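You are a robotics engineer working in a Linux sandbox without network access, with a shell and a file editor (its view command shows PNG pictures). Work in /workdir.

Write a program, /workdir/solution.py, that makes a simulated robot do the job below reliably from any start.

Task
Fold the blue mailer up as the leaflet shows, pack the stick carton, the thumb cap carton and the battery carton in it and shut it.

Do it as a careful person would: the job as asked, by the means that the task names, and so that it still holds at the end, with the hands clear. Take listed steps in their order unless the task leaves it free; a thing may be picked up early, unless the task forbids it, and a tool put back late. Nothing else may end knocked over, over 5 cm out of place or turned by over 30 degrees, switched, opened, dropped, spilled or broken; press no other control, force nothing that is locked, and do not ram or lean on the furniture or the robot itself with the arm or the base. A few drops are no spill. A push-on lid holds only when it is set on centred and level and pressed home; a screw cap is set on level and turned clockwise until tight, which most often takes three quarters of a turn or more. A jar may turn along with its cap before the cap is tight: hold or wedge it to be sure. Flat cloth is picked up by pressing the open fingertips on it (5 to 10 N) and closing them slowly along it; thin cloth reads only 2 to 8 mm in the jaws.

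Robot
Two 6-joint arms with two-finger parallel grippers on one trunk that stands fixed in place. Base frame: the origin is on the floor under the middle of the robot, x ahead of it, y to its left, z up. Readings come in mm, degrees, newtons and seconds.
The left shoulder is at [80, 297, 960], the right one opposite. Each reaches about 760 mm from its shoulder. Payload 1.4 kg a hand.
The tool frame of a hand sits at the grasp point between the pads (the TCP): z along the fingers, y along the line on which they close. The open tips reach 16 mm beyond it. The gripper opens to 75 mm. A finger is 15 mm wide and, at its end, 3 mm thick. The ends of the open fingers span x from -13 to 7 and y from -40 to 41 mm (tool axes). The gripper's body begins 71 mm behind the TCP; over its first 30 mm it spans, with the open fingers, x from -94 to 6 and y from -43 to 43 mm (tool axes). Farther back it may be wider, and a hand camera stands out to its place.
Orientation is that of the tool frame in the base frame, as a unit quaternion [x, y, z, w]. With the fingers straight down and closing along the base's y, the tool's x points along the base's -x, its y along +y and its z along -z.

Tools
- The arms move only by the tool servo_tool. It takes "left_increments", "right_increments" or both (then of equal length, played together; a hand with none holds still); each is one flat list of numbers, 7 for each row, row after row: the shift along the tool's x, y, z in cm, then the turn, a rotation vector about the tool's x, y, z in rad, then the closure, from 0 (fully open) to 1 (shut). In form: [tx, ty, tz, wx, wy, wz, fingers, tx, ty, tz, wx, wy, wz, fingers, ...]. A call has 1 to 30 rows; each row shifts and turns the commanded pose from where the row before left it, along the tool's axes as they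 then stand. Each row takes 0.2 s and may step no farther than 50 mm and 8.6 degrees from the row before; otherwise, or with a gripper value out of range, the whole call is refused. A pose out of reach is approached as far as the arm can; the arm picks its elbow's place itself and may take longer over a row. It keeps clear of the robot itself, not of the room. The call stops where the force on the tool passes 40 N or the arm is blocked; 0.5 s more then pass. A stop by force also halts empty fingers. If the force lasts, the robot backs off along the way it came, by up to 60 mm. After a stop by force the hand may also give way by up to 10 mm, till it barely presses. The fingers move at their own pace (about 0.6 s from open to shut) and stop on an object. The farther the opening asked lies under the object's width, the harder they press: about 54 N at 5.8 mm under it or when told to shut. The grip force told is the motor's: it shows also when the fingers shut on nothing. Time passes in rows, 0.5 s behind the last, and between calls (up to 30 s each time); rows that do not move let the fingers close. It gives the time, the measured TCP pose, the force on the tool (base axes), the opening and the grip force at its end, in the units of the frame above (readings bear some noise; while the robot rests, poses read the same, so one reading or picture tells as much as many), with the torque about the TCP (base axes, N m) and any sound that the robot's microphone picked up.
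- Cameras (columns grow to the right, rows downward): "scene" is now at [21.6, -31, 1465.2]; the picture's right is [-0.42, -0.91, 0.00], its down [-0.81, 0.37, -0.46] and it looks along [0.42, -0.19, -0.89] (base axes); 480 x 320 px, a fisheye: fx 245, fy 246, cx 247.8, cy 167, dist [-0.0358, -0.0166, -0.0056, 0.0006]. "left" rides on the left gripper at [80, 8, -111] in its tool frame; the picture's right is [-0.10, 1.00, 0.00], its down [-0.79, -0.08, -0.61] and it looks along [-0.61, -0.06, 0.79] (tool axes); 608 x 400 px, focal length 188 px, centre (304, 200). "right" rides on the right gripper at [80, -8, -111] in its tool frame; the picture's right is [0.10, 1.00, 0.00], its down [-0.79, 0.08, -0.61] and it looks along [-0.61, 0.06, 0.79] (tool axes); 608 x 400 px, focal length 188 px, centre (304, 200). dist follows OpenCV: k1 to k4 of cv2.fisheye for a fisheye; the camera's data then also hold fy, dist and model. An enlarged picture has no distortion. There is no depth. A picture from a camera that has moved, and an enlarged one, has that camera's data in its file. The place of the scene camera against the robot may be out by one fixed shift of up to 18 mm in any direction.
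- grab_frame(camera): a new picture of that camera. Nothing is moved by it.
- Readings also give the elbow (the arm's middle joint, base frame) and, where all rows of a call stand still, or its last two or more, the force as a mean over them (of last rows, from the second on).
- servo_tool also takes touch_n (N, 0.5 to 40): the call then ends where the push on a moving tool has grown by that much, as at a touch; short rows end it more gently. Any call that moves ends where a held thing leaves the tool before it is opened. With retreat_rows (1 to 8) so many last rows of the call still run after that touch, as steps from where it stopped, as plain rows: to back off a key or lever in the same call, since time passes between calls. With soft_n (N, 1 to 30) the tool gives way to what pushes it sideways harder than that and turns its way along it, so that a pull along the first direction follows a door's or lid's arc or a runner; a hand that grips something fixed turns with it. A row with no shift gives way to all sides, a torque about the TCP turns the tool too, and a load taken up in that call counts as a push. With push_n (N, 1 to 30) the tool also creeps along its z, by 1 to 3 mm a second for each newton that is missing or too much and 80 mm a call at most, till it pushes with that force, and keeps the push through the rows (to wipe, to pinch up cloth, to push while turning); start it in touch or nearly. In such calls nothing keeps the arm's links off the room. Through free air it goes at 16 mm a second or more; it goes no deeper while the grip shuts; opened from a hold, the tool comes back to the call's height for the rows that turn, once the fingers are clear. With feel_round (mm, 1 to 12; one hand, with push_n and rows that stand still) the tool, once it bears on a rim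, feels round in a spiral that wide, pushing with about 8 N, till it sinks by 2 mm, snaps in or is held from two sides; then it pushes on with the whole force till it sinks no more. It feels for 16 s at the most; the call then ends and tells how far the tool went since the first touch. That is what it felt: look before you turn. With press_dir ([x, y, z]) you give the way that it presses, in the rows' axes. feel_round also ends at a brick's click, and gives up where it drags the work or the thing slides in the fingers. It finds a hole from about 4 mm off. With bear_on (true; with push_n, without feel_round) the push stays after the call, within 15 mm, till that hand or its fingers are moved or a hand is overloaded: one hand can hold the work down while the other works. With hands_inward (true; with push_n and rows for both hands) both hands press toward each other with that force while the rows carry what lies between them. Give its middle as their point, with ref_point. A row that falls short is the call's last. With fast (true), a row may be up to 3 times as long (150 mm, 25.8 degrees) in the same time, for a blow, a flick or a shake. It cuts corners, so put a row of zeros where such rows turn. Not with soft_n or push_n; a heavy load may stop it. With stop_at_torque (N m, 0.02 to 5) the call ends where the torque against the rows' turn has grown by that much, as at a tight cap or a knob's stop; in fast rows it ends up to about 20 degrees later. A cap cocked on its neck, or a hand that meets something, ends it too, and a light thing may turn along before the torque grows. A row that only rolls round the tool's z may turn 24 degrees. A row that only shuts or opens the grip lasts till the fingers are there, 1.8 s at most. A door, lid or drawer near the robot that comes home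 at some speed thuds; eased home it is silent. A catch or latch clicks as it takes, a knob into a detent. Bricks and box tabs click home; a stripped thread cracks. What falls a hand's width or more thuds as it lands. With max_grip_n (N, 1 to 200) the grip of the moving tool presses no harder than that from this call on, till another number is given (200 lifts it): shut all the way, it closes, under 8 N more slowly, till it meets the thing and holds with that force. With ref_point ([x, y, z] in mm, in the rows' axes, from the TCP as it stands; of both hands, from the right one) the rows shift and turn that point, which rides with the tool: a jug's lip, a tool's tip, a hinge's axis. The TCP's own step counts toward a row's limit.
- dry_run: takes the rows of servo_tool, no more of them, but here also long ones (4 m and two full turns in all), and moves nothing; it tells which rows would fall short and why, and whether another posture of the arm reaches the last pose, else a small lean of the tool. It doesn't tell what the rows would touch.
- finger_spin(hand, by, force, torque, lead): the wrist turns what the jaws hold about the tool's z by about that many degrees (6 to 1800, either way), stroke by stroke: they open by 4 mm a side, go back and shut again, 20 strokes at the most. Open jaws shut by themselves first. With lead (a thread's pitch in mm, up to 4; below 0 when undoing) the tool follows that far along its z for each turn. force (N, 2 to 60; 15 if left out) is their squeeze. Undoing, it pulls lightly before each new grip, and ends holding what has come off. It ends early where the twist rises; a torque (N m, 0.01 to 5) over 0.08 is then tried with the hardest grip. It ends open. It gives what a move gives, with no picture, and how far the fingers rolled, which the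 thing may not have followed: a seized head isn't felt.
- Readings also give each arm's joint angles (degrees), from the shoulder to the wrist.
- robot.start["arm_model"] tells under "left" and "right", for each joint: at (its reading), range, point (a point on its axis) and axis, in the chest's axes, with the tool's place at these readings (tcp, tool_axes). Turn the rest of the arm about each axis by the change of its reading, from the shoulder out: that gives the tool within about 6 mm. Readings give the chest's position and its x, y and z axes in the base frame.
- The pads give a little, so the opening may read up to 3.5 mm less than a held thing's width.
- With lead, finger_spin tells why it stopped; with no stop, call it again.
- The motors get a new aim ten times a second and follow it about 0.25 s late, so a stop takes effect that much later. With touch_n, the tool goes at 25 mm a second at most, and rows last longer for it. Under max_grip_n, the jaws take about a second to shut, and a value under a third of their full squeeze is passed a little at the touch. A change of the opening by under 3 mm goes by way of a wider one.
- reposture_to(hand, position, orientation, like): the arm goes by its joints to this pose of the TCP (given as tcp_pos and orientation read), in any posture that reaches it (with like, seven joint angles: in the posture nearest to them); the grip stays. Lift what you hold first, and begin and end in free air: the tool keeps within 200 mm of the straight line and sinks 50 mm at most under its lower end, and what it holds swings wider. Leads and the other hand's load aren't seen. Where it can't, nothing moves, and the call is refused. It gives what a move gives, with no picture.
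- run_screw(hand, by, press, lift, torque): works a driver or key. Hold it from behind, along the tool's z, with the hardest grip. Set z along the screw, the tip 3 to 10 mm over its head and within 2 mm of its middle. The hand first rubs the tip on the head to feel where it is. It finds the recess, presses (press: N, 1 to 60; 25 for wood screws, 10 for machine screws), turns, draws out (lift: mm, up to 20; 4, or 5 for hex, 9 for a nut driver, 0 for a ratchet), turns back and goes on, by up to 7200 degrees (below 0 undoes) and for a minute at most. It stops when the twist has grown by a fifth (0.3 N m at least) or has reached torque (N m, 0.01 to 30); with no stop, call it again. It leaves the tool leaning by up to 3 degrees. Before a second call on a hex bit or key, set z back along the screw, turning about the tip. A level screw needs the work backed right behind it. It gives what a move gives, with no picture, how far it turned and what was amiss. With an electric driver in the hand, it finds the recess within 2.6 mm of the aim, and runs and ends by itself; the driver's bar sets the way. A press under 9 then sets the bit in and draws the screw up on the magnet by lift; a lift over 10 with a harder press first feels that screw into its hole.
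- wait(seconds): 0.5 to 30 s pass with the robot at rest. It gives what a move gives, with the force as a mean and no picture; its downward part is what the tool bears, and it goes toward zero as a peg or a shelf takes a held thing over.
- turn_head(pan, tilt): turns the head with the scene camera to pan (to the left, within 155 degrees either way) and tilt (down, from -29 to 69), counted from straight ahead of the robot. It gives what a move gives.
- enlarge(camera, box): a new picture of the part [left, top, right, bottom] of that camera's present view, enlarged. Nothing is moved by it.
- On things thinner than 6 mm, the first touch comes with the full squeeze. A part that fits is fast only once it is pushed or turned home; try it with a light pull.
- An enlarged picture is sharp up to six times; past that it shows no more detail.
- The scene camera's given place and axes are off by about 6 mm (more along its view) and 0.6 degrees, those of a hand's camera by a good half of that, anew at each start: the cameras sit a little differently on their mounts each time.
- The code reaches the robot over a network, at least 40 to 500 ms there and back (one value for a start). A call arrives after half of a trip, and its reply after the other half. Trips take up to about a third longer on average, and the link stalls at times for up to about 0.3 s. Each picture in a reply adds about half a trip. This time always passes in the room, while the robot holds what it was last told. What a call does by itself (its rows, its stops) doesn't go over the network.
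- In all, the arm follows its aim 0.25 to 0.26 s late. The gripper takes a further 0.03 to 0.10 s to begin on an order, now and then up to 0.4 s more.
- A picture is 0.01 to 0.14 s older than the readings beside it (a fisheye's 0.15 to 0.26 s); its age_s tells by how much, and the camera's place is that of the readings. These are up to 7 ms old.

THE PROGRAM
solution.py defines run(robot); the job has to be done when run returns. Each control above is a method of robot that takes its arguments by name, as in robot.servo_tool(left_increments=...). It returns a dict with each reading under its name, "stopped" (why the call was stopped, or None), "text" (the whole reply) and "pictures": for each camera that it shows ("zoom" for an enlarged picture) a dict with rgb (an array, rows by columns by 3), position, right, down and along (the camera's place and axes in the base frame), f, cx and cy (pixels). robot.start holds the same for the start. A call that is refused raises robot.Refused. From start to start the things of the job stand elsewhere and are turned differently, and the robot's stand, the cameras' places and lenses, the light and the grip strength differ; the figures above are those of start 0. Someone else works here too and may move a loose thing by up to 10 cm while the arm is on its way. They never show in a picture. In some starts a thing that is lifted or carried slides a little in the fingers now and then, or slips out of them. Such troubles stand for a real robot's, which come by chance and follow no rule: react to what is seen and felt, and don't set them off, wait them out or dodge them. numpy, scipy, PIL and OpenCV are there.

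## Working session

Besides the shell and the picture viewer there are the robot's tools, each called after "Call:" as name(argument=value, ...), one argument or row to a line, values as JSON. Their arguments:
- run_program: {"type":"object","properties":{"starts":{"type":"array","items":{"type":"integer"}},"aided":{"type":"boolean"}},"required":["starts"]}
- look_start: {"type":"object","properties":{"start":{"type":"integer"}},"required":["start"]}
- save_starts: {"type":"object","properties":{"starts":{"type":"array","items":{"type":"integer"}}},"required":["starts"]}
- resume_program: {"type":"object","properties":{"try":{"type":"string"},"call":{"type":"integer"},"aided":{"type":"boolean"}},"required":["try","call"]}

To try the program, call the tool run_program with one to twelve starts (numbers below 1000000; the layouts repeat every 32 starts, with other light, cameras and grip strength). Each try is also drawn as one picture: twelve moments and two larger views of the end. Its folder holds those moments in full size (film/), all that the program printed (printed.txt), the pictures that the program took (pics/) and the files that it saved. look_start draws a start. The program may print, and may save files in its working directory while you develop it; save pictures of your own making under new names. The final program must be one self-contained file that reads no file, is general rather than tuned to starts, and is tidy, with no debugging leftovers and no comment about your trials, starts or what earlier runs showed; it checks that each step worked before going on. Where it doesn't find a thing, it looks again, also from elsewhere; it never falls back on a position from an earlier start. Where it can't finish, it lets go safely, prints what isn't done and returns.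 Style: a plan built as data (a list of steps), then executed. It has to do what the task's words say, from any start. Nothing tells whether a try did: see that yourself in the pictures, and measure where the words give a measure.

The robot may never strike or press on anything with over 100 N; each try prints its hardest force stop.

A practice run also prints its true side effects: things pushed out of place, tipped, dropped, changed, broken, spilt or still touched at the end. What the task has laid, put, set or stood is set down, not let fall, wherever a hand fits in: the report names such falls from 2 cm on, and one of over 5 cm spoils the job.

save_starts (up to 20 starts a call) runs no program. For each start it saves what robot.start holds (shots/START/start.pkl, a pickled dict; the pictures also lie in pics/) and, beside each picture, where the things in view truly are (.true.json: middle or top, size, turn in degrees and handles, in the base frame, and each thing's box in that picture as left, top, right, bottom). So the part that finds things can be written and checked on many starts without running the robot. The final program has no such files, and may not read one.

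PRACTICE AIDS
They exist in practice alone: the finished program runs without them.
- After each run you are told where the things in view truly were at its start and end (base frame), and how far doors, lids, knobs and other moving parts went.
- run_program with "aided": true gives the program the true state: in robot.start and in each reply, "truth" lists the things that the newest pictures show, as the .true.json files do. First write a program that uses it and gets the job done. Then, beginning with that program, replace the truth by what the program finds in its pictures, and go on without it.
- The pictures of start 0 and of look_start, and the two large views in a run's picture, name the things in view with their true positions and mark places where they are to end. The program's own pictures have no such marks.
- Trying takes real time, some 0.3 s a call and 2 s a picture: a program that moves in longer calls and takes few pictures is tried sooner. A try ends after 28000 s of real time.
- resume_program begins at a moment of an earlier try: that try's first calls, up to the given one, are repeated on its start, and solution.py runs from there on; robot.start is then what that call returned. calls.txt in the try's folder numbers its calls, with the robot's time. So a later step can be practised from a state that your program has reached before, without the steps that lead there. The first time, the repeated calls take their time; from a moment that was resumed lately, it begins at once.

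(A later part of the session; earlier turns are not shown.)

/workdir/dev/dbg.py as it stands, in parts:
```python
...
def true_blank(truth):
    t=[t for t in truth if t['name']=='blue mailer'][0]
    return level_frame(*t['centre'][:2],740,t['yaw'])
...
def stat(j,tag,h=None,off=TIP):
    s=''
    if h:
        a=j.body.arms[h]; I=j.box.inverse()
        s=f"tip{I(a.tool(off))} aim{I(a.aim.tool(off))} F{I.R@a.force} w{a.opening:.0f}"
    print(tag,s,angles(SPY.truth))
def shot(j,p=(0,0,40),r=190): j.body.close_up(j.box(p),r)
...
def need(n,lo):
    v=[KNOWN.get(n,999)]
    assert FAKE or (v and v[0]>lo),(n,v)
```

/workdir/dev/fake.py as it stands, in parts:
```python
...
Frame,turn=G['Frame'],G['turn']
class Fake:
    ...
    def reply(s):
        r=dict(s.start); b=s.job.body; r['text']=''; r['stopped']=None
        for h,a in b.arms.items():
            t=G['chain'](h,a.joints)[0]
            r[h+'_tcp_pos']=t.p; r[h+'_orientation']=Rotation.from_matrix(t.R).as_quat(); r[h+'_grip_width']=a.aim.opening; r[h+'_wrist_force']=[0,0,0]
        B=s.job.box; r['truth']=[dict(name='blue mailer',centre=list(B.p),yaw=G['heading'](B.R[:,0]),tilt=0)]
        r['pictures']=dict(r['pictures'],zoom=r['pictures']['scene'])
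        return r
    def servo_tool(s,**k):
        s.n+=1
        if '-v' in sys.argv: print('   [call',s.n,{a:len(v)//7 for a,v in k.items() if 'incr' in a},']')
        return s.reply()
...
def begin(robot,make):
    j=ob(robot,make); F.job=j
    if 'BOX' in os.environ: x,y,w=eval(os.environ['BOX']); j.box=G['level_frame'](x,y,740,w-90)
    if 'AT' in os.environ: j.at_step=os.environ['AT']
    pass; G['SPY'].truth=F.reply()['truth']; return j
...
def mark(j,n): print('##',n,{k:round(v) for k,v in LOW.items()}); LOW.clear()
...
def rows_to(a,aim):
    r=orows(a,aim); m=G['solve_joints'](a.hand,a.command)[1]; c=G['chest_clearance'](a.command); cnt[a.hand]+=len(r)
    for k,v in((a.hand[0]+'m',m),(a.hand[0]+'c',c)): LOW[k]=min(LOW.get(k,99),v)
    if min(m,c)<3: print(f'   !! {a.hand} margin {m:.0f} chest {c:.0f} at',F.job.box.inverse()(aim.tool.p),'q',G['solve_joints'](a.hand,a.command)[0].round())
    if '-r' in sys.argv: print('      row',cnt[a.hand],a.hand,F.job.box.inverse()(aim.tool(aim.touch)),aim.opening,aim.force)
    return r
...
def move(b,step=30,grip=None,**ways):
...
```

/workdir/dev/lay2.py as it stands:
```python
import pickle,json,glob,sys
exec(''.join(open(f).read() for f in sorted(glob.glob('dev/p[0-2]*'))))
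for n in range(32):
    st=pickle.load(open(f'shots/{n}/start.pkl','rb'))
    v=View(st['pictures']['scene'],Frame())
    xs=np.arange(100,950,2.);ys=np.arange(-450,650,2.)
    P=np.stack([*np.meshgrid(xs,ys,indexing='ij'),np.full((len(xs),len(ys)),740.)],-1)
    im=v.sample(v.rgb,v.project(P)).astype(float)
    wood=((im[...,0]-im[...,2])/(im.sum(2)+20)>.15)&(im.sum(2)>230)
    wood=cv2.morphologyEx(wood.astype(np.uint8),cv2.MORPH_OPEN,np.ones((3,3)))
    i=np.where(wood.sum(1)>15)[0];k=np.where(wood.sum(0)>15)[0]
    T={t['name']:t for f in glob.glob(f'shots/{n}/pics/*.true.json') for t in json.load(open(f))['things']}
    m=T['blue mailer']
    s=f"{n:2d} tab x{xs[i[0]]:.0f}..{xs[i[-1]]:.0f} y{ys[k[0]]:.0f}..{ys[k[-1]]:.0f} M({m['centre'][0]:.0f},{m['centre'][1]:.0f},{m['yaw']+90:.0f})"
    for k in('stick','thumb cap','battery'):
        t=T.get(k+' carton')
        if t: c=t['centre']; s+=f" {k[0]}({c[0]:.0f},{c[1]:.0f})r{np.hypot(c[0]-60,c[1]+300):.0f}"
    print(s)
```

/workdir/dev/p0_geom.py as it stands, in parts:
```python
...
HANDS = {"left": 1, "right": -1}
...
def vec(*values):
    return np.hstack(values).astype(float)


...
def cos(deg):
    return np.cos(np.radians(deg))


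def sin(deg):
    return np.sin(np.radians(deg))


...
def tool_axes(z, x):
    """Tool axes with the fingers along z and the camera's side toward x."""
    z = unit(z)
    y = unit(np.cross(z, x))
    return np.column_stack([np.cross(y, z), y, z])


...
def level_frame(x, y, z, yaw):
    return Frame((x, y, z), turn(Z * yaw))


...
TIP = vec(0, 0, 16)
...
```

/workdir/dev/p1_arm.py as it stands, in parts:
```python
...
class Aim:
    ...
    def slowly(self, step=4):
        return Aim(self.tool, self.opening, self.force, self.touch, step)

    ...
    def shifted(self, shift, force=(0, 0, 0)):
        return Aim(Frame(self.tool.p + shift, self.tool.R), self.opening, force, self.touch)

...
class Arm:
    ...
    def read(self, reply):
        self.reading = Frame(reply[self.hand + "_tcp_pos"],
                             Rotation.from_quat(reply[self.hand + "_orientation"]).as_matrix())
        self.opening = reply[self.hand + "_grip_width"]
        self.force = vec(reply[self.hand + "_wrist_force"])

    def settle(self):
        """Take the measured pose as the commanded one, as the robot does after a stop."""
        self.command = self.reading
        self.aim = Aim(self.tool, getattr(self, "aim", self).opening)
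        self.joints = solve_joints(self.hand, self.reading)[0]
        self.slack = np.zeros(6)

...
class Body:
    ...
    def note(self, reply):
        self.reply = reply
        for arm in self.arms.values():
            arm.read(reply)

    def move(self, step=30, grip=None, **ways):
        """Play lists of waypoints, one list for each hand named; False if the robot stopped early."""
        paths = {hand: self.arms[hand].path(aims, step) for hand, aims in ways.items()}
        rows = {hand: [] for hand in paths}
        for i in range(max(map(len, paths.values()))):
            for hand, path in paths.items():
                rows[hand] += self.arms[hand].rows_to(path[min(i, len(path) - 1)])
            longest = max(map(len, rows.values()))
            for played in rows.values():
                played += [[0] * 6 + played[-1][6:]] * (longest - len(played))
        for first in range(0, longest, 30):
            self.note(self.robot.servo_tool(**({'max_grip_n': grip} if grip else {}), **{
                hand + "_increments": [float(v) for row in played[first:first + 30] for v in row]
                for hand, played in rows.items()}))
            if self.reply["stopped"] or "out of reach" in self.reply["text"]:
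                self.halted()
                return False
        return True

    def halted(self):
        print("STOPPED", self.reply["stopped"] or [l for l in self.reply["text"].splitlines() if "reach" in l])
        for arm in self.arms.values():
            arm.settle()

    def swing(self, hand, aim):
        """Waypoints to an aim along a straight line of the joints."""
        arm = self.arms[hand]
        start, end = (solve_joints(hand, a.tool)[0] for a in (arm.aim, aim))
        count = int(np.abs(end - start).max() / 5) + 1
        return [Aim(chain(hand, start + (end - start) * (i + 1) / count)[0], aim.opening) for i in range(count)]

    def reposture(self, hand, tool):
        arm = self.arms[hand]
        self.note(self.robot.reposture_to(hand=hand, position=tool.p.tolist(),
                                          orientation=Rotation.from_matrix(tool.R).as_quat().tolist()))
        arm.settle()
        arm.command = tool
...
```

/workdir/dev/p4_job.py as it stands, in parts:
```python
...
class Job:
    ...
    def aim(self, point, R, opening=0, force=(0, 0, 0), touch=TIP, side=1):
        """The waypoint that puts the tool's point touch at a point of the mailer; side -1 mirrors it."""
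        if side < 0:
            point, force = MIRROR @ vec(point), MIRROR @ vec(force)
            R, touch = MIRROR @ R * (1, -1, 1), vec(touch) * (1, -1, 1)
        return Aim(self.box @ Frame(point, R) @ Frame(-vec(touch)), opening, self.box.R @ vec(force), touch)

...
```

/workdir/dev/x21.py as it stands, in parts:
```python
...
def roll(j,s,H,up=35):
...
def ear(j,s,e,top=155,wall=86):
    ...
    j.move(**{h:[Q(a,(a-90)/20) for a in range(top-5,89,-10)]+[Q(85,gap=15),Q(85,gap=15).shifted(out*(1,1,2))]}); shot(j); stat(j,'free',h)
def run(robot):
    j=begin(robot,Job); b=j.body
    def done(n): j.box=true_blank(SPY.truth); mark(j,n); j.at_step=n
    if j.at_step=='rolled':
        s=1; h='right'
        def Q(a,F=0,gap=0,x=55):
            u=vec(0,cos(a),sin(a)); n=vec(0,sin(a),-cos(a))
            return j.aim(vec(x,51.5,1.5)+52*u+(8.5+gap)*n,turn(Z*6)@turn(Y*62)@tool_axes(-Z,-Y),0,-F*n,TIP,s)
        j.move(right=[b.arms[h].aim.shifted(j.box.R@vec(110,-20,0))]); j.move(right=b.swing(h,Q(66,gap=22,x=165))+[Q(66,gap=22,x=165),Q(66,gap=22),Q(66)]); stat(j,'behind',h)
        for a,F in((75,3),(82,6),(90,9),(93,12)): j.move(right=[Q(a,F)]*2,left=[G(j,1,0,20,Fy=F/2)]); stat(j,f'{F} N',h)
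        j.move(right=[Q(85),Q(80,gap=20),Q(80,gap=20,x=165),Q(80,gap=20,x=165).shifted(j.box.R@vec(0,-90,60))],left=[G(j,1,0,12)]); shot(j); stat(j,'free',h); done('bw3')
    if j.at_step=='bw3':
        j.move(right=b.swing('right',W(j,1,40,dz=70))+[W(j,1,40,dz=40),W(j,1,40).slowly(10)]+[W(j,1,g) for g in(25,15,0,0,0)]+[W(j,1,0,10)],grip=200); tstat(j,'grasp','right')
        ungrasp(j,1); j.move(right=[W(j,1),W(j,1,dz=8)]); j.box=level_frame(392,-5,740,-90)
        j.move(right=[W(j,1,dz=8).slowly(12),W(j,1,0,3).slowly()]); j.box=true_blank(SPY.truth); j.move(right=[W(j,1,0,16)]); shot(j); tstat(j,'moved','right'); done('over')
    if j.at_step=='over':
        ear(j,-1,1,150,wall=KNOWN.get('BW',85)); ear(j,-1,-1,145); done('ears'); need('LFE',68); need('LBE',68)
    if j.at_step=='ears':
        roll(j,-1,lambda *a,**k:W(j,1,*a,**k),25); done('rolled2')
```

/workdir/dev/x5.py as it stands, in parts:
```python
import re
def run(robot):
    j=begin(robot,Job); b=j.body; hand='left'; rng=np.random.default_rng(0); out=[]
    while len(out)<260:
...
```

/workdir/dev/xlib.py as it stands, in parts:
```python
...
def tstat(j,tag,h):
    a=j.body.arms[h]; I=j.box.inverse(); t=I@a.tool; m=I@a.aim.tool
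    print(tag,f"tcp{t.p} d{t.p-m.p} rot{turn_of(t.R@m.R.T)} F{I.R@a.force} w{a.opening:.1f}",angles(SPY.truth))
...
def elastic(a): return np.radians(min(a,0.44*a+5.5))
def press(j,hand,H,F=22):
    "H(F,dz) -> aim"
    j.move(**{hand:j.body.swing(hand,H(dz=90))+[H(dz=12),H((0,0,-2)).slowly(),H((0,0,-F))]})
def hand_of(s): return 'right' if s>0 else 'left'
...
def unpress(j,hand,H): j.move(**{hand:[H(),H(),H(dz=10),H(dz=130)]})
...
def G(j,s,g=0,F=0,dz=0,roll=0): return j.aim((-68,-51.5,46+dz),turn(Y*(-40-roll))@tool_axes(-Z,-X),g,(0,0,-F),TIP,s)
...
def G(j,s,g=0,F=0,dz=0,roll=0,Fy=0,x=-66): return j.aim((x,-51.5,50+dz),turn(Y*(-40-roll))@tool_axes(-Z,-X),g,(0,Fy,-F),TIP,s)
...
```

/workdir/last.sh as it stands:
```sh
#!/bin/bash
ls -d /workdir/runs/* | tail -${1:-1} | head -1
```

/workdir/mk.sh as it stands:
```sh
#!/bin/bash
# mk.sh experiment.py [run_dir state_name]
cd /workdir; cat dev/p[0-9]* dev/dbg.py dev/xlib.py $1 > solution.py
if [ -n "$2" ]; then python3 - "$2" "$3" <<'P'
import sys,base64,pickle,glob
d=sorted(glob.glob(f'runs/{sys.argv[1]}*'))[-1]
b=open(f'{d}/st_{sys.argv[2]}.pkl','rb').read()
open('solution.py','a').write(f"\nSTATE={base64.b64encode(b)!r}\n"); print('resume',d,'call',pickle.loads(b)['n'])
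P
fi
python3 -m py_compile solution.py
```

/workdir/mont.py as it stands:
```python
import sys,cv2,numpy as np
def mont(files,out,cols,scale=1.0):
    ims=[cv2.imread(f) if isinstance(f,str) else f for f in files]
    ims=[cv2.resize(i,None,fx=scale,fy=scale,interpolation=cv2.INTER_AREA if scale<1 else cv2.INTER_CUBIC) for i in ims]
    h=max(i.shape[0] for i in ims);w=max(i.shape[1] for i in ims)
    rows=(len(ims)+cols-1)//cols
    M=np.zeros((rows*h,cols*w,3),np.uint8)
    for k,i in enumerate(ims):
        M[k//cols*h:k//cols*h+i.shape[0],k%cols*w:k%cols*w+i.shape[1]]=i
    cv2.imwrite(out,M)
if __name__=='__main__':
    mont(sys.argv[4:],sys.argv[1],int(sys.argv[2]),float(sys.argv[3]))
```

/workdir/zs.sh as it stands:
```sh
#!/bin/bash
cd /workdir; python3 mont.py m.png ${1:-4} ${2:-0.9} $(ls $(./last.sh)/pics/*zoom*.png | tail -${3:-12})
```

Call:
resume_program(
  try="063_start11",
  call=127,
  aided=true,
)

```text
start 11: the program ran to its end; ended at 458 s after 42 calls; force stops 0; side effects: spares box right side is still touched; spares box right inner is still touched; spares box left inner is still touched; picture: runs/064_start11/film.png
truly, at the start (base frame, mm): blue mailer middle [407.0, 59.0, 741.0], turned -83.0 degrees; stick carton middle [381.0, -243.0, 748.0], turned 163.0 degrees; blue mailer inside top [411.0, 59.0, 743.0], turned -83.0 degrees; thumb cap carton middle [583.0, -174.0, 748.0], turned 2.0 degrees; battery carton middle [354.0, -139.0, 748.0], turned -106.0 degrees; blue mailer front wall middle [321.0, 48.0, 741.0], turned to 0.0 degrees (shut 90.0, open 0.0); blue mailer right front ear middle [336.0, -59.0, 741.0], turned to -0.0 degrees (shut 90.0, open 0.0); blue mailer left front ear middle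 [308.0, 155.0, 741.0], turned to -0.0 degrees (shut 90.0, open 0.0); blue mailer right inner wall middle [432.0, -140.0, 741.0], turned to -0.0 degrees (shut 90.0, open 0.0); blue mailer right wall top middle [428.0, -103.0, 741.0], turned to -0.0 degrees (shut 90.0, open 0.0); blue mailer right outer wall middle [423.0, -64.0, 741.0], turned to -0.0 degrees (shut 90.0, open 0.0); blue mailer left outer wall middle [391.0, 182.0, 741.0], turned to -0.0 degrees (shut 90.0, open 0.0); blue mailer left wall top middle [386.0, 220.0, 741.0], turned to -0.0 degrees (shut 90.0, open 0.0); blue mailer back wall middle [493.0, 70.0, 741.0], turned to -0.0 degrees (shut 90.0, open 0.0); blue mailer right back ear middle [505.0, -37.0, 741.0], turned to 0.0 degrees (shut 90.0, open 0.0); blue mailer left inner wall middle [381.0, 258.0, 741.0], turned to -0.0 degrees (shut 90.0, open 0.0)
truly, at the end (base frame, mm): blue mailer middle [381.0, -8.0, 742.0], turned -88.0 degrees; stick carton middle [381.0, -242.0, 748.0], turned 163.0 degrees; blue mailer inside top [385.0, -7.0, 743.0], turned -88.0 degrees; thumb cap carton middle [583.0, -174.0, 748.0], turned 2.0 degrees; battery carton middle [499.0, -279.0, 748.0], turned 178.0 degrees; blue mailer right inner wall middle [384.0, -89.0, 778.0], turned to 93.3 degrees (shut 90.0, open 0.0); blue mailer right outer wall middle [385.0, -96.0, 777.0], turned to 90.0 degrees (shut 90.0, open 0.0); blue mailer right wall top middle [385.0, -92.0, 813.0], turned to 87.1 degrees (shut 90.0, open 0.0); blue mailer right front ear middle [351.0, -94.0, 778.0], turned to 89.5 degrees (shut 90.0, open 0.0); blue mailer left inner wall middle [376.0, 107.0, 804.0], turned to 60.1 degrees (shut 90.0, open 0.0); blue mailer right back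 ear middle [429.0, -91.0, 782.0], turned to 89.5 degrees (shut 90.0, open 0.0); blue mailer left front ear middle [345.0, 76.0, 778.0], turned to 89.0 degrees (shut 90.0, open 0.0); blue mailer left back ear middle [422.0, 80.0, 782.0], turned to 88.6 degrees (shut 90.0, open 0.0); blue mailer left wall top middle [375.0, 139.0, 786.0], turned to 58.5 degrees (shut 90.0, open 0.0); blue mailer left outer wall middle [376.0, 110.0, 762.0], turned to 34.9 degrees (shut 90.0, open 0.0); blue mailer front wall middle [325.0, -10.0, 776.0], turned to 82.8 degrees (shut 90.0, open 0.0)
truly, parts that move: blue mailer front wall turns from 90 (shut) to 0 (open) degrees: 0 at the start, 0 to 91.1 on the way, 82.8 at the end; blue mailer right front ear turns from 90 (shut) to 0 (open) degrees: -0 at the start, -0 to 93.8 on the way, 89.5 at the end; blue mailer left front ear turns from 90 (shut) to 0 (open) degrees: -0 at the start, -0 to 160.7 on the way, 89 at the end; blue mailer right inner wall turns from 90 (shut) to 0 (open) degrees: -0 at the start, -0 to 105.1 on the way, 93.3 at the end; blue mailer right wall top turns from 90 (shut) to 0 (open) degrees: -0 at the start, -0 to 89.7 on the way, 87.1 at the end; blue mailer right outer wall turns from 90 (shut) to 0 (open) degrees: -0 at the start, -0 to 90.3 on the way, 90 at the end; blue mailer left outer wall turns from 90 (shut) to 0 (open) degrees: -0 at the start, -0 to 92.8 on the way, 34.9 at the end; blue mailer left wall top turns from 90 (shut) to 0 (open) degrees: -0 at the start, -0 to 84.3 on the way, 58.5 at the end
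 RBE=90 RFE=90 RIW=92 RLW=6 ROW=90 RWT=88
free tip[-158.3  -20.5   94.2] aim[-159.   -19.9   93.8] F[ 1.   0.1 -0.7] w0 M(384,-6,741) -88 t0 BW=66 FW=83 LBE=89 LFE=94 RBE=90 RFE=90 RIW=92 ROW=90 RWT=88
## ears call 155 M(384,-6,741) -88 t0 BW=66 FW=83 LBE=89 LFE=94 RBE=90 RFE=90 RIW=92 ROW=90 RWT=88
lifted tcp[ 88.6 -11.7  73.5] d[ 3.  -3.3 -4.5] rot[-1.  -0.8  0. ] F[-0.6  0.8 -1.9] w8.7 M(378,-6,770) -87 t2 BW=66 FW=83 Lid=-1 RBE=89 RFE=89 RIW=93 RLW=6 ROW=90 RWT=88
lowered tcp[ 89.1 -13.1  45.9] d[ 4.3 -4.6 -7.2] rot[-1.3 -0.9 -0.2] F[ 0.8 -1.9 13.4] w8.7 M(379,-9,742) -88 t1 BW=66 FW=83 LFE=93 LIW=5 LOW=9 LWT=6 RBE=90 RFE=90 RIW=92 RLW=6 ROW=90 RWT=88
## under call 160 M(379,-9,742) -88 t1 BW=66 FW=83 LFE=93 LIW=5 LOW=9 LWT=6 RBE=90 RFE=90 RIW=92 RLW=6 ROW=90 RWT=88
55 tip[-120.3   -6.6  104.3] aim[-120.9   -3.   105.8] F[-2.4 -0.4 -1.7] w0 M(379,-9,742) -88 t1 BW=66 FW=83 LBE=89 LFE=93 LIW=5 LOW=71 LWT=6 RBE=90 RFE=90 RIW=92 ROW=90 RWT=88
120 tcp[-70.6  -9.1  66.7] d[ 3.  -2.3  5.2] rot[-0.6 -1.2 -0.1] F[-5.7 -3.3  6.5] w48.6 M(380,-11,741) -87 t0 BW=66 FW=83 LBE=96 LFE=116 LIW=35 LOW=93 LWT=73 RBE=90 RFE=90 RIW=92 ROW=90 RWT=88
   >> stopped in row 7 (left hand): the held thing left the tool; the commanded pose is now the measured one
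STOPPED stopped in row 7 (left hand): the held thing left the tool; the commanded pose is now the measured one
150 tcp[-74.2  -7.5  37.6] d[0. 0. 0.] rot[0. 0. 0.] F[-0.1 -1.4  0.5] w36.5 M(380,-10,742) -87 t0 BW=66 FW=83 LBE=89 LFE=90 LIW=69 LOW=89 LWT=84 RBE=90 RFE=90 RIW=92 ROW=90 RWT=88
## prelock call 165 M(380,-10,742) -87 t0 BW=66 FW=83 LBE=89 LFE=90 LIW=69 LOW=89 LWT=84 RBE=90 RFE=90 RIW=92 ROW=90 RWT=88
lock tcp[-80.1  -8.6  33. ] d[ 4.6 -1.8  5.5] rot[-0.3 -1.5 -0.2] F[ 0.2 -0.2 12.3] w21.7 M(380,-10,742) -87 t0 BW=66 FW=83 LBE=89 LFE=89 LIW=84 LOW=89 LWT=84 RBE=90 RFE=90 RIW=92 ROW=90 RWT=88
up tcp[-82.3  -6.7 119.5] d[2.4 0.1 5. ] rot[-0.2 -1.4 -0.2] F[-0.7 -1.1 -1.1] w25.5 M(381,-8,742) -87 t0 FW=83 LBE=89 LFE=89 LIW=47 LOW=52 LWT=47 RBE=90 RFE=90 RIW=93 ROW=90 RWT=87
STOPPED ['left hand out of reach, approached as far as the arm can: row 19 (row 19: the arm would meet the other arm; short by 3.0 mm and 0.0 degrees)']
pressed tcp[-82.   -1.8  98.7] d[0. 0. 0.] rot[0. 0. 0.] F[-0.2 -0.5  0.4] w0.0 M(381,-8,742) -88 t0 FW=83 LBE=89 LFE=89 LIW=60 LOW=35 LWT=58 RBE=90 RFE=90 RIW=93 ROW=90 RWT=87
## rolled2 call 169 M(381,-8,742) -88 t0 FW=83 LBE=89 LFE=89 LIW=60 LOW=35 LWT=58 RBE=90 RFE=90 RIW=93 ROW=90 RWT=87
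```

```bash
cd /workdir && head -22 runs/064_start11/printed.txt | cut -c1-190; ./zs.sh 4 0.7 12
```

```text
behind tip[64.7 84.6 36.1] aim[55.  80.4 45.5] F[ 3.   6.  -2.5] w0 M(399,72,742) -89 t0 BW=66 FW=90 RBE=89 RFE=90 RIW=92 RLW=21 ROW=90 RWT=87
3 N tip[66.1 77.8 40.6] aim[55.  73.2 49.5] F[ 3.5  6.  -2.1] w0 M(397,72,744) -90 t1 BW=66 FW=91 LOW=1 Lid=-1 RBE=89 RFE=90 RIW=92 RLW=19 ROW=90 RWT=87
6 N tip[67.3 72.5 42.6] aim[55.  67.2 51.8] F[ 5.7  7.1 -3.1] w0 M(394,71,744) -92 t2 BW=67 FW=91 LOW=2 Lid=-1 RBE=89 RFE=90 RIW=92 RLW=17 ROW=90 RWT=87
9 N tip[69.3 64.9 41.8] aim[55.  60.  53.5] F[ 6.7  5.2 -1.3] w0 M(392,70,744) -93 t2 BW=67 FW=91 LOW=2 Lid=-1 RBE=89 RFE=90 RIW=92 RLW=17 ROW=90 RWT=87
12 N tip[69.7 61.2 41. ] aim[55.  57.3 53.9] F[ 8.5 10.6 -1.7] w0 M(390,71,744) -94 t1 BW=68 FW=91 LOW=2 Lid=-2 RBE=89 RFE=90 RIW=92 RLW=17 ROW=90 RWT=87
free tip[164.3  -1.2 105.2] aim[165.   -1.4 107.8] F[ 1.   4.3 -0.2] w0 M(396,74,744) -91 t2 BW=68 FW=91 LOW=2 RBE=90 RFE=90 RIW=93 RLW=6 ROW=90 RWT=87
## bw3 call 135 M(396,74,744) -91 t2 BW=68 FW=91 LOW=2 RBE=90 RFE=90 RIW=93 RLW=6 ROW=90 RWT=87
grasp tcp[ 86.5 -10.2  45.5] d[ 1.7 -1.7 -7.6] rot[-0.5 -0.4 -0.5] F[0.8 0.  8.3] w8.7 M(395,74,741) -91 t0 BW=67 FW=91 LOW=1 RBE=90 RFE=90 RIW=92 RLW=6 ROW=90 RWT=88
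moved tcp[ 87.2 -10.6  44.8] d[ 2.4 -2.2 -8.2] rot[-0.6 -0.7 -0.1] F[-0.  -0.2 12.9] w8.7 M(385,-6,741) -89 t0 BW=67 FW=84 LOW=1 Lid=-1 RBE=90 RFE=90 RIW=92 RLW=6 ROW=90 RWT=88
## over call 142 M(385,-6,741) -89 t0 BW=67 FW=84 LOW=1 Lid=-1 RBE=90 RFE=90 RIW=92 RLW=6 ROW=90 RWT=88
to 150 tip[-57.7  40.8  29.9] aim[-58.2  37.7  29.1] F[-0.  -1.3  1.1] w0 M(384,-6,741) -88 t0 BW=67 FW=83 LBE=153 RBE=90 RFE=90 RIW=92 ROW=90 RWT=88
free tip[-155.9   28.4  101.6] aim[-156.3   28.7  103. ] F[ 0.9  0.5 -2. ] w0 M(384,-6,741) -88 t0 BW=67 FW=83 LBE=89 RBE=90 RFE=90 RIW=92 ROW=90 RWT=88
to 145 tip[-53.6 -42.   23.4] aim[-60.8 -26.5  23.3] F[-1.3  1.1  0.3] w0 M(384,-6,741) -88 t0 BW=66 FW=83 LBE=89 LFE=161 RBE=90 RFE=90 RIW=92 RLW=6 ROW=90 RWT=88
free tip[-158.3  -20.5   94.2] aim[-159.   -19.9   93.8] F[ 1.   0.1 -0.7] w0 M(384,-6,741) -88 t0 BW=66 FW=83 LBE=89 LFE=94 RBE=90 RFE=90 RIW=92 ROW=90 RWT=88
## ears call 155 M(384,-6,741) -88 t0 BW=66 FW=83 LBE=89 LFE=94 RBE=90 RFE=90 RIW=92 ROW=90 RWT=88
lifted tcp[ 88.6 -11.7  73.5] d[ 3.  -3.3 -4.5] rot[-1.  -0.8  0. ] F[-0.6  0.8 -1.9] w8.7 M(378,-6,770) -87 t2 BW=66 FW=83 Lid=-1 RBE=89 RFE=89 RIW=93 RLW=6 ROW=90 RWT=88
lowered tcp[ 89.1 -13.1  45.9] d[ 4.3 -4.6 -7.2] rot[-1.3 -0.9 -0.2] F[ 0.8 -1.9 13.4] w8.7 M(379,-9,742) -88 t1 BW=66 FW=83 LFE=93 LIW=5 LOW=9 LWT=6 RBE=90 RFE=90 RIW=92 RLW=6 ROW=90 RWT=88
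## under call 160 M(379,-9,742) -88 t1 BW=66 FW=83 LFE=93 LIW=5 LOW=9 LWT=6 RBE=90 RFE=90 RIW=92 RLW=6 ROW=90 RWT=88
55 tip[-120.3   -6.6  104.3] aim[-120.9   -3.   105.8] F[-2.4 -0.4 -1.7] w0 M(379,-9,742) -88 t1 BW=66 FW=83 LBE=89 LFE=93 LIW=5 LOW=71 LWT=6 RBE=90 RFE=90 RIW=92 ROW=90 RWT=88
120 tcp[-70.6  -9.1  66.7] d[ 3.  -2.3  5.2] rot[-0.6 -1.2 -0.1] F[-5.7 -3.3  6.5] w48.6 M(380,-11,741) -87 t0 BW=66 FW=83 LBE=96 LFE=116 LIW=35 LOW=93 LWT=73 RBE=90 RFE=90 RIW=92 ROW=90 RWT
   >> stopped in row 7 (left hand): the held thing left the tool; the commanded pose is now the measured one
STOPPED stopped in row 7 (left hand): the held thing left the tool; the commanded pose is now the measured one
```

View /workdir/m.png

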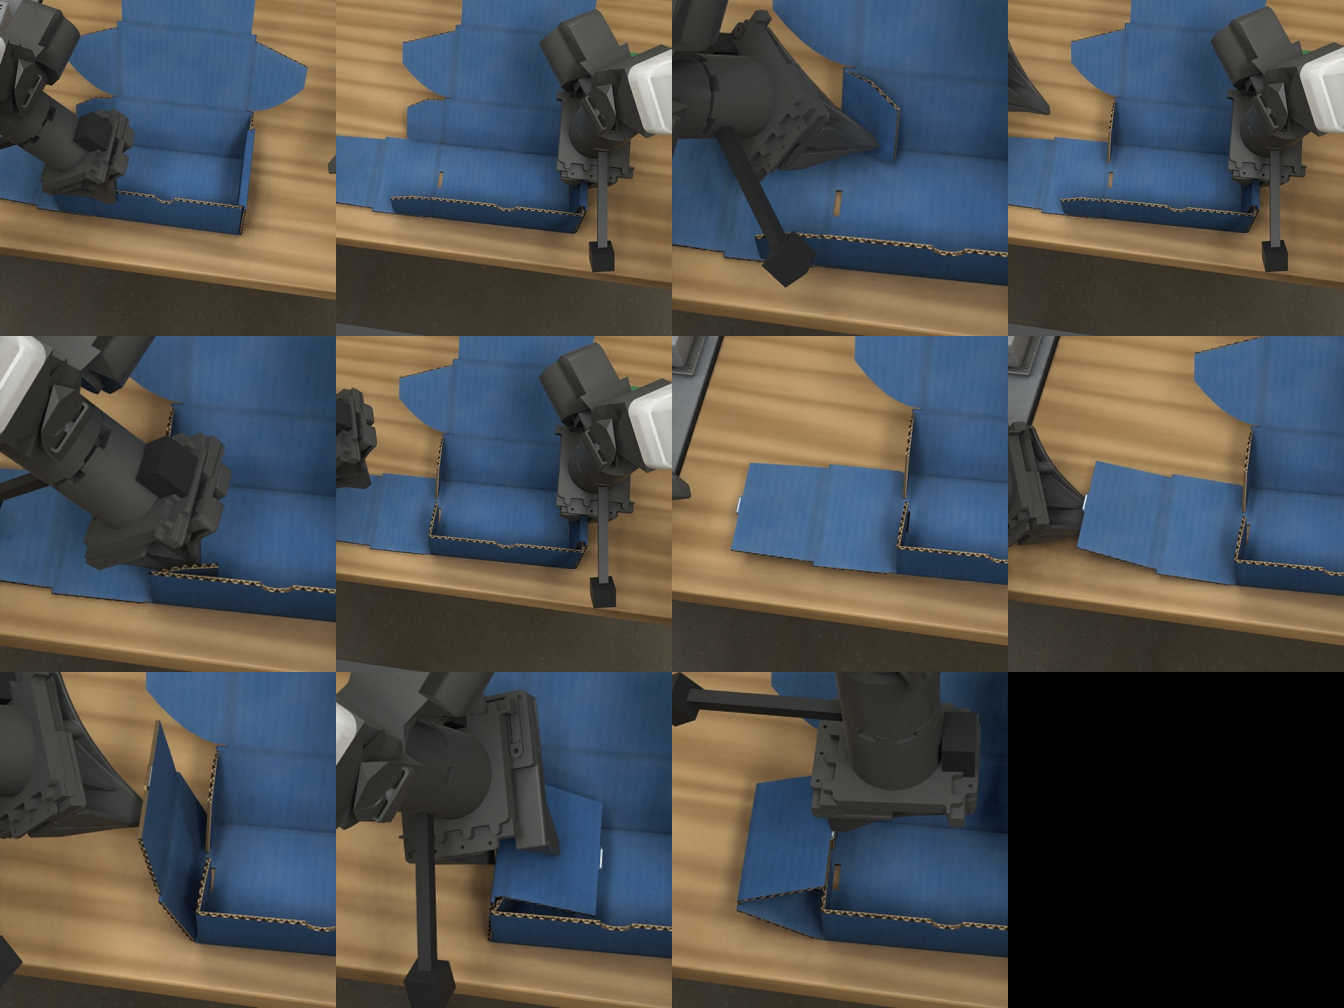

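```bash
cd /workdir
python3 dev/lay2.py; cat dev/scan.py
```

```text
 0 tab x274..870 y-248..566 M(409,176,-29) s(423,-62)r434 t(695,-47)r684 b(540,-68)r533
 1 tab x232..718 y-164..604 M(354,169,1) s(537,-88)r522 t(358,-127)r345 b(449,-27)r475
 2 tab x322..930 y-278..454 M(444,132,18) s(403,-184)r362 t(689,-179)r641 b(508,-178)r464
 3 tab x230..742 y-238..560 M(429,134,5) s(584,-113)r556 t(436,-159)r402 b(299,-177)r269
 4 tab x336..934 y-192..618 M(454,231,14) s(505,-78)r497 t(641,-45)r634 b(654,36)r682
 5 tab x276..852 y-232..582 M(400,146,8) s(622,-54)r613 t(446,-167)r408 b(380,-129)r363
 6 tab x246..746 y-230..592 M(380,134,-1) s(285,-150)r270 t(395,-153)r366 b(471,-156)r435
 7 tab x282..846 y-198..602 M(468,223,-5) s(353,-16)r408 t(478,-85)r470 b(350,-105)r349
 8 tab x232..804 y-180..636 M(392,200,15) s(519,-66)r515 t(406,-134)r384 b(323,-88)r338
 9 tab x324..926 y-192..622 M(460,208,12) s(478,-94)r466 t(622,16)r645 b(579,-106)r554
10 tab x280..810 y-112..648 M(397,264,26) s(379,35)r463 t(607,49)r649 b(585,-53)r580
11 tab x282..948 y-336..564 M(407,59,7) s(381,-243)r326 t(583,-174)r538 b(354,-139)r335
12 tab x282..794 y-230..574 M(430,195,-23) s(386,-99)r383 t(559,-161)r518 b(500,-63)r500
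13 tab x274..884 y-180..642 M(452,245,-25) s(478,10)r520 t(450,-126)r427 b(645,-27)r646
14 tab x278..894 y-240..546 M(451,189,-33) s(427,-62)r437 t(353,-97)r356 b(432,-161)r397
15 tab x280..876 y-236..450 M(458,152,-15) s(353,-136)r336 t(496,-109)r476 b(601,-137)r565
16 tab x344..948 y-294..506 M(449,59,28) s(658,-178)r610 t(534,-217)r481 b(453,-211)r403
17 tab x330..924 y-132..648 M(455,277,7) s(624,29)r653 t(682,-84)r658 b(593,-79)r577
18 tab x372..948 y-118..648 M(490,212,14) s(467,-56)r475 t(732,42)r754 b(740,-56)r722
19 tab x238..948 y-352..586 M(413,85,175) s(335,-257)r278 t(460,-231)r406 b(562,-211)r510
20 tab x246..752 y-166..564 M(371,124,13) s(353,-146)r331 t(280,-86)r307 b(537,-58)r535
21 tab x184..778 y-198..608 M(283,149,2) s(270,-143)r262 t(556,-120)r528 b(453,-123)r431
22 tab x204..928 y-268..648 M(283,29,13) s(381,-243)r326 t(538,-124)r509 b(522,-219)r469
23 tab x342..948 y-284..506 M(428,58,-4) s(598,-206)r546 t(719,-97)r690 b(499,-183)r454
24 tab x320..922 y-286..356 M(421,73,4) s(550,-221)r496 t(675,-197)r624 b(584,-152)r544
25 tab x306..924 y-230..596 M(384,150,4) s(513,-55)r515 t(320,-68)r348 b(527,-133)r496
26 tab x246..822 y-226..592 M(402,146,30) s(298,-127)r294 t(564,-124)r534 b(399,-92)r398
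27 tab x284..756 y-124..648 M(427,248,-19) s(460,25)r515 t(567,18)r598 b(610,-68)r597
28 tab x216..948 y-332..606 M(379,-10,-27) s(379,-297)r319 t(402,-218)r352 b(288,-263)r231
29 tab x196..796 y-264..564 M(348,96,12) s(420,-203)r373 t(547,-184)r501 b(276,-207)r235
30 tab x294..892 y-140..648 M(437,244,-9) s(326,-33)r377 t(558,-14)r574 b(427,-78)r429
31 tab x180..758 y-182..644 M(361,218,-28) s(321,-131)r311 t(407,-24)r443 b(492,-64)r492
import glob,pickle,itertools
exec(''.join(open(f).read() for f in sorted(glob.glob('/workdir/dev/p[0-9]*'))))
class R0: start=pickle.load(open('/workdir/shots/11/start.pkl','rb'))
j=Job(R0)
def mg(hand,a):
    arm=j.body.arms[hand]; import copy; c=copy.copy(arm); c.rows_to(a); return min(arm.margin([a]),solve_joints(hand,c.command)[1])
BOXES=[(380,55,0),(380,130,0),(405,55,0),(405,130,0),(380,55,-15),(380,130,-15),(405,55,-15),(430,55,-15)]
def row(tag,hand,f):
    o=[]
    for x,y,w in BOXES: j.box=level_frame(x,y,740,w-90); r=f(); o.append(min(mg(hand,a) for a in (r if isinstance(r,list) else [r])))
    print(f'{tag:28s}',' '.join(f'{v:4.0f}' for v in o))
print(BOXES)
```

```bash
cd /workdir
python3 - <<'P'
s=open('dev/p1_arm.py').read()
a=s.index('    def move(self, step=30'); b=s.index('    def swing(self')
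s=s[:a]+'''    def move(self, step=30, grip=None, **ways):
        """Play lists of waypoints, one list for each hand named; False if the robot would not go on."""
        paths = {hand: self.arms[hand].path(aims, step) for hand, aims in ways.items()}
        for _ in range(6):
            aims = {hand: arm.aim for hand, arm in self.arms.items()}
            reached = self.play(paths, grip)
            if reached is None:
                return True
            print("STOPPED", self.reply["stopped"] or [l for l in self.reply["text"].splitlines() if "reach" in l])
            for arm in self.arms.values():
                arm.settle()
            if "left the tool" not in (self.reply["stopped"] or ""):
                break
            paths = {hand: paths[hand][reached:] or paths[hand][-1:] if hand in paths else [aims[hand]]
                     for hand in HANDS}
        return False

    def play(self, paths, grip):
        """Send the rows of these paths; the number of the waypoint at which the robot stopped, if it did."""
        rows, owners = {hand: [] for hand in paths}, []
        for i in range(max(map(len, paths.values()))):
            for hand, path in paths.items():
                rows[hand] += self.arms[hand].rows_to(path[min(i, len(path) - 1)])
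            owners += [i] * (max(map(len, rows.values())) - len(owners))
            for played in rows.values():
                played += [[0] * 6 + played[-1][6:]] * (len(owners) - len(played))
        for first in range(0, len(owners), 30):
            self.note(self.robot.servo_tool(**({"max_grip_n": grip} if grip else {}), **{
                hand + "_increments": [float(v) for row in played[first:first + 30] for v in row]
                for hand, played in rows.items()}))
            if self.reply["stopped"] or "out of reach" in self.reply["text"]:
                row = re.search(r"row (\\d+)", self.reply["stopped"] or self.reply["text"])
                return owners[min(first + int(row[1]) - 1, len(owners) - 1)] if row else 0
        return None

'''+s[b:]
open('dev/p1_arm.py','w').write(s)
s=open('dev/p0_geom.py').read(); open('dev/p0_geom.py','w').write('import re\n\n'+s)
s=open('dev/x21.py').read()
open('dev/xlib.py','a').write(s[:s.index('def run(robot)')])
P
cat > dev/x22.py <<'E'
def HS(j,s): return lambda F=(0,0,0),dz=0: j.aim((118,0,3+dz),turn(Y*36)@tool_axes(-Z,X),75,F,(6,0,15),s)
def overfold(j,wait=15):
    b=j.body; R0=turn(Y*-28)@tool_axes(-Z,-X); sg=np.sign(R0[1,1])
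    def P(a,F=0,T=0,g=30,gap=0):
        u=vec(0,-cos(a),sin(a)); n=vec(0,-sin(a),-cos(a))
        return j.aim(vec(-30,-51.5,1.5)+53*u+(1.5+gap)*n,R0,g,-F*n-T*u,(5,-sg*g/2,16))
    press(j,'right',HS(j,1),22)
    j.move(left=[P(90,2,g=0),P(90,2,g=0),P(90,3,g=15),P(90,3),P(90,3)]); tstat(j,'open','left')
    F=lambda a:0.28*min(elastic(a),np.radians(a-48))/.053+np.interp(a,(125,155),(0,9))
    for A in (range(95,126,5),range(130,156,5)):
        j.move(left=[P(a,F(a),np.interp(a,(90,110,140),(1,2,0))) for a in A]); shot(j,(0,-20,40),140); tstat(j,f'to {A[-1]}','left')
    b.robot.wait(seconds=wait)
    j.move(left=[P(a,(a-90)/10) for a in range(150,89,-10)]+[P(90,gap=13)]); tstat(j,'free','left')
    j.move(left=[G(j,1,30).slowly(12)]+[G(j,1,g) for g in (20,10,0,0,0)]+[G(j,1,0,12)]); tstat(j,'pinch','left'); unpress(j,'right',HS(j,1))
def chain_aims(j,s):
    u=lambda a:vec(cos(a),0,sin(a))
    RR=lambda t:turn(Y*t)@turn(X*np.interp(t,(0,50),(30,25)))@tool_axes(-Z,-Y)
    def U(p,t,g=0,F=(0,0,0)): return j.aim(vec(p)-3*Y,RR(t),g,F,(0,g/2,16),s)
    def K(al,rho,r,t,g=0,F=1.5):
        be=al+rho; p=vec(88.2,0,1.5)+71.1*u(al)+6.8*u(al+rho/2)+r*u(be)+5*u(be-90)
        return U(p,t,g,F*u(be+90))
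    def V(t,g,z,F=(-3,0,-2),close=None): return j.aim((89.7,0,z),RR(t),g if close is None else close,F,(0,-g/2,16),s)
    return U,K,V
def curl(j,s):
    b=j.body; h=hand_of(s); o=hand_of(-s); mv=lambda w,**k:j.move(**{h:w},**k); U,K,V=chain_aims(j,s); H=lambda *a,**k:G(j,s,*a,**k)
    j.move(**{o:[H(),H(dz=28,roll=3).slowly(8)],h:b.swing(h,U((275,-10,70),55))}); tstat(j,'lifted',o)
    mv([U((265,-10,16),55),U((260,-10,10),55).slowly(),U((205,-5,12),55).slowly(8)])
    j.move(**{o:[H(dz=5).slowly(8),H().slowly(),H(0,12)]})
    mv([K(8,35,45,55),K(20,42,45,55),K(38,50,42,52),K(55,55,40,50)],step=12); stat(j,'55',h)
    mv([U((175,0,75),52),U((235,-10,55),55),U((250,-60,60),52),U((230,-75,170),45)],step=20); shot(j); stat(j,'curled',h)
def E(j,s,wall,g=0,F=0,back=0):
    W=turn(X*(wall-90)); R=W@turn(X*42)@tool_axes(-Z,-Y)
    return j.aim(vec(-85,51.5,1.5)+W@vec(0,-25,38)-back*R[:,2],R,g,(0,0,-F),TIP,s)
def roll(j,s):
    b=j.body; h=hand_of(s); mv=lambda w,**k:j.move(**{h:w},**k); U,K,V=chain_aims(j,s)
    mv(b.swing(h,U((240,-75,160),45))+[U((255,-55,60),52),U((240,-10,45),55),U((185,0,50),55)]); stat(j,'under',h)
    mv([K(38,50,42,52),K(55,55,40,50),K(60,56,40,50,30),K(65,58,40,50,60),K(78,60,38,50,60),V(50,60,52),V(40,58,42),V(25,49,38)],step=12); shot(j,(70*s,0,50),120); tstat(j,'120',h)
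    mv([V(10,38,28),V(3,34,22),V(0,34,12,(-1,0,-3))],step=12); tstat(j,'150',h); mark(j,f'prelock{s}')
    mv([V(0,g,14,(-1,0,-2)) for g in (26,18)]+[V(0,12,14,(0,0,-2),0)]*4,grip=11); tstat(j,'11',h)
    for g in (14,18,24):
        if b.arms[h].opening>9.6: mv([V(0,10,13,(0,0,-2),0)]*5,grip=g); tstat(j,g,h)
    mv([V(0,10,13,(0,0,-12),0)]*2); tstat(j,'lock',h)
    mv([V(0,10,13,(0,0,0),0)]*2+[V(0,10,13,(0,0,0),25)]*4+[V(0,10,100,(0,0,0),25)]); tstat(j,'up',h)
    T=lambda z,F=0:j.aim((83.5,0,z),turn(Z*-25)@turn(Y*15)@tool_axes(-Z,X),0,(0,0,-F),TIP,s)
    mv([T(100),T(84),T(75,2).slowly(),T(75,18),T(75,18),T(75),T(110)],grip=200); shot(j,(70*s,0,50),120); tstat(j,'pressed',h)
def grasp(j,s,F=12):
    h=hand_of(-s); j.move(**{h:j.body.swing(h,G(j,s,40,dz=70))+[G(j,s,40,dz=35),G(j,s,40).slowly(10)]+[G(j,s,g) for g in(25,10,0,0,0)]+[G(j,s,0,F)]},grip=200); tstat(j,'grasp',h)
def ungrasp(j,s):
    h=hand_of(-s); j.move(**{h:[G(j,s),G(j,s)]+[G(j,s,30)]*3+[G(j,s,30,dz=70),G(j,s,30,dz=110).shifted(j.box.R@vec(-110*s,-20,0))]})
def run(robot):
    j=begin(robot,Job); b=j.body
    def done(n): j.box=true_blank(SPY.truth); mark(j,n); j.at_step=n
    if j.at_step=='bw':
        overfold(j); done('over')
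    if j.at_step=='over':
        ear(j,1,1,150,wall=68); ear(j,1,-1,145,wall=90); curl(j,1); done('right')
    if j.at_step=='right':
        j.move(left=[G(j,1),G(j,1,dz=8)]); j.box=level_frame(392,20,740,-90); j.move(left=[G(j,1,dz=8).slowly(12),G(j,1,0,3).slowly()]); j.box=true_blank(SPY.truth); j.move(left=[G(j,1,0,12)])
        grasp(j,-1); ungrasp(j,1); shot(j); done('handed')
    if j.at_step=='handed':
        ear(j,-1,1,150,wall=66); ear(j,-1,-1,145,wall=90); curl(j,-1); done('left')
    if j.at_step=='left':
        w=KNOWN.get('BW',65)
        j.move(left=b.swing('left',E(j,1,w,36,back=70))+[E(j,1,w,36,back=40),E(j,1,w,36).slowly(10)]+[E(j,1,w,g) for g in (25,12,0,0,0)]); tstat(j,'ear','left')
        j.move(left=[E(j,1,a,0,(a-w)/4) for a in np.linspace(w,92,6)]+[E(j,1,92,0,15)]); tstat(j,'up','left'); ungrasp(j,-1); shot(j); done('earheld'); need('FW',80)
    if j.at_step=='earheld':
        roll(j,1); done('rolled'); need('RWT',80)
    if j.at_step=='rolled':
        j.move(right=b.swing('right',W(j,1,40,dz=70))+[W(j,1,40,dz=40),W(j,1,40).slowly(10)]+[W(j,1,g) for g in(25,15,0,0,0)]+[W(j,1,0,14)],grip=200); tstat(j,'grasp','right')
        j.move(left=[E(j,1,90),E(j,1,90)]+[E(j,1,90,25)]*3+[E(j,1,90,25,back=90)]); shot(j); done('side')
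        roll(j,-1); done('rolled2')
def W(j,s,g=0,F=0,dz=0,roll=0): return j.aim((84.8,-3,38+dz),turn(Y*roll)@turn(X*30)@tool_axes(-Z,-Y),g,(0,0,-F),TIP,s)
E
./mk.sh dev/x22.py 055 bw && python3 dev/fake.py 2>&1 | grep -E '!!|##|Error|Trace' | head -40
```

```text
resume runs/055_start11 call 90
## over {'rm': 21, 'rc': 99, 'lm': 44, 'lc': 99}
   !! right margin 17 chest -4 at [261.4 -69.8  68.9] q [-10.  15. 158. -24.  39.  23.]
   !! right margin 18 chest -3 at [257.9 -72.3  87.5] q [ -8.   7. 157. -17.  40.  25.]
## right {'rm': 17, 'rc': -4, 'lm': 44, 'lc': 99}
## handed {'lm': 32, 'lc': 99, 'rm': 30, 'rc': 60}
## left {'lm': 17, 'lc': 8, 'rm': 45, 'rc': 93}
## earheld {'lm': 41, 'lc': 34, 'rm': 40, 'rc': 99}
## prelock1 {'rm': 29, 'rc': 9}
## rolled {'rm': 45, 'rc': 37}
## side {'rm': 47, 'rc': 28, 'lm': 42, 'lc': 24}
## prelock-1 {'lm': 31, 'lc': 13}
## rolled2 {'lm': 43, 'lc': 43}
```

```bash
cd /workdir && sed -i 's/U((250,-60,60),52),U((230,-75,170),45)/U((255,-15,70),52),U((240,-25,170),45)/; s/U((240,-75,160),45))+\[U((255,-55,60),52),U((240,-10,45),55)/U((240,-25,160),45))+[U((255,-15,70),52),U((240,-5,45),55)/' dev/x22.py && ./mk.sh dev/x22.py 055 bw && python3 dev/fake.py 2>&1 | grep -E '!!|##|Error|Trace' | head -40
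```

```text
resume runs/055_start11 call 90
## over {'rm': 21, 'rc': 99, 'lm': 44, 'lc': 99}
## right {'rm': 18, 'rc': 34, 'lm': 44, 'lc': 99}
## handed {'lm': 32, 'lc': 99, 'rm': 39, 'rc': 80}
## left {'lm': 17, 'lc': 47, 'rm': 45, 'rc': 93}
## earheld {'lm': 41, 'lc': 34, 'rm': 40, 'rc': 99}
## prelock1 {'rm': 29, 'rc': 52}
## rolled {'rm': 45, 'rc': 37}
## side {'rm': 47, 'rc': 28, 'lm': 42, 'lc': 24}
## prelock-1 {'lm': 31, 'lc': 35}
## rolled2 {'lm': 43, 'lc': 43}
```

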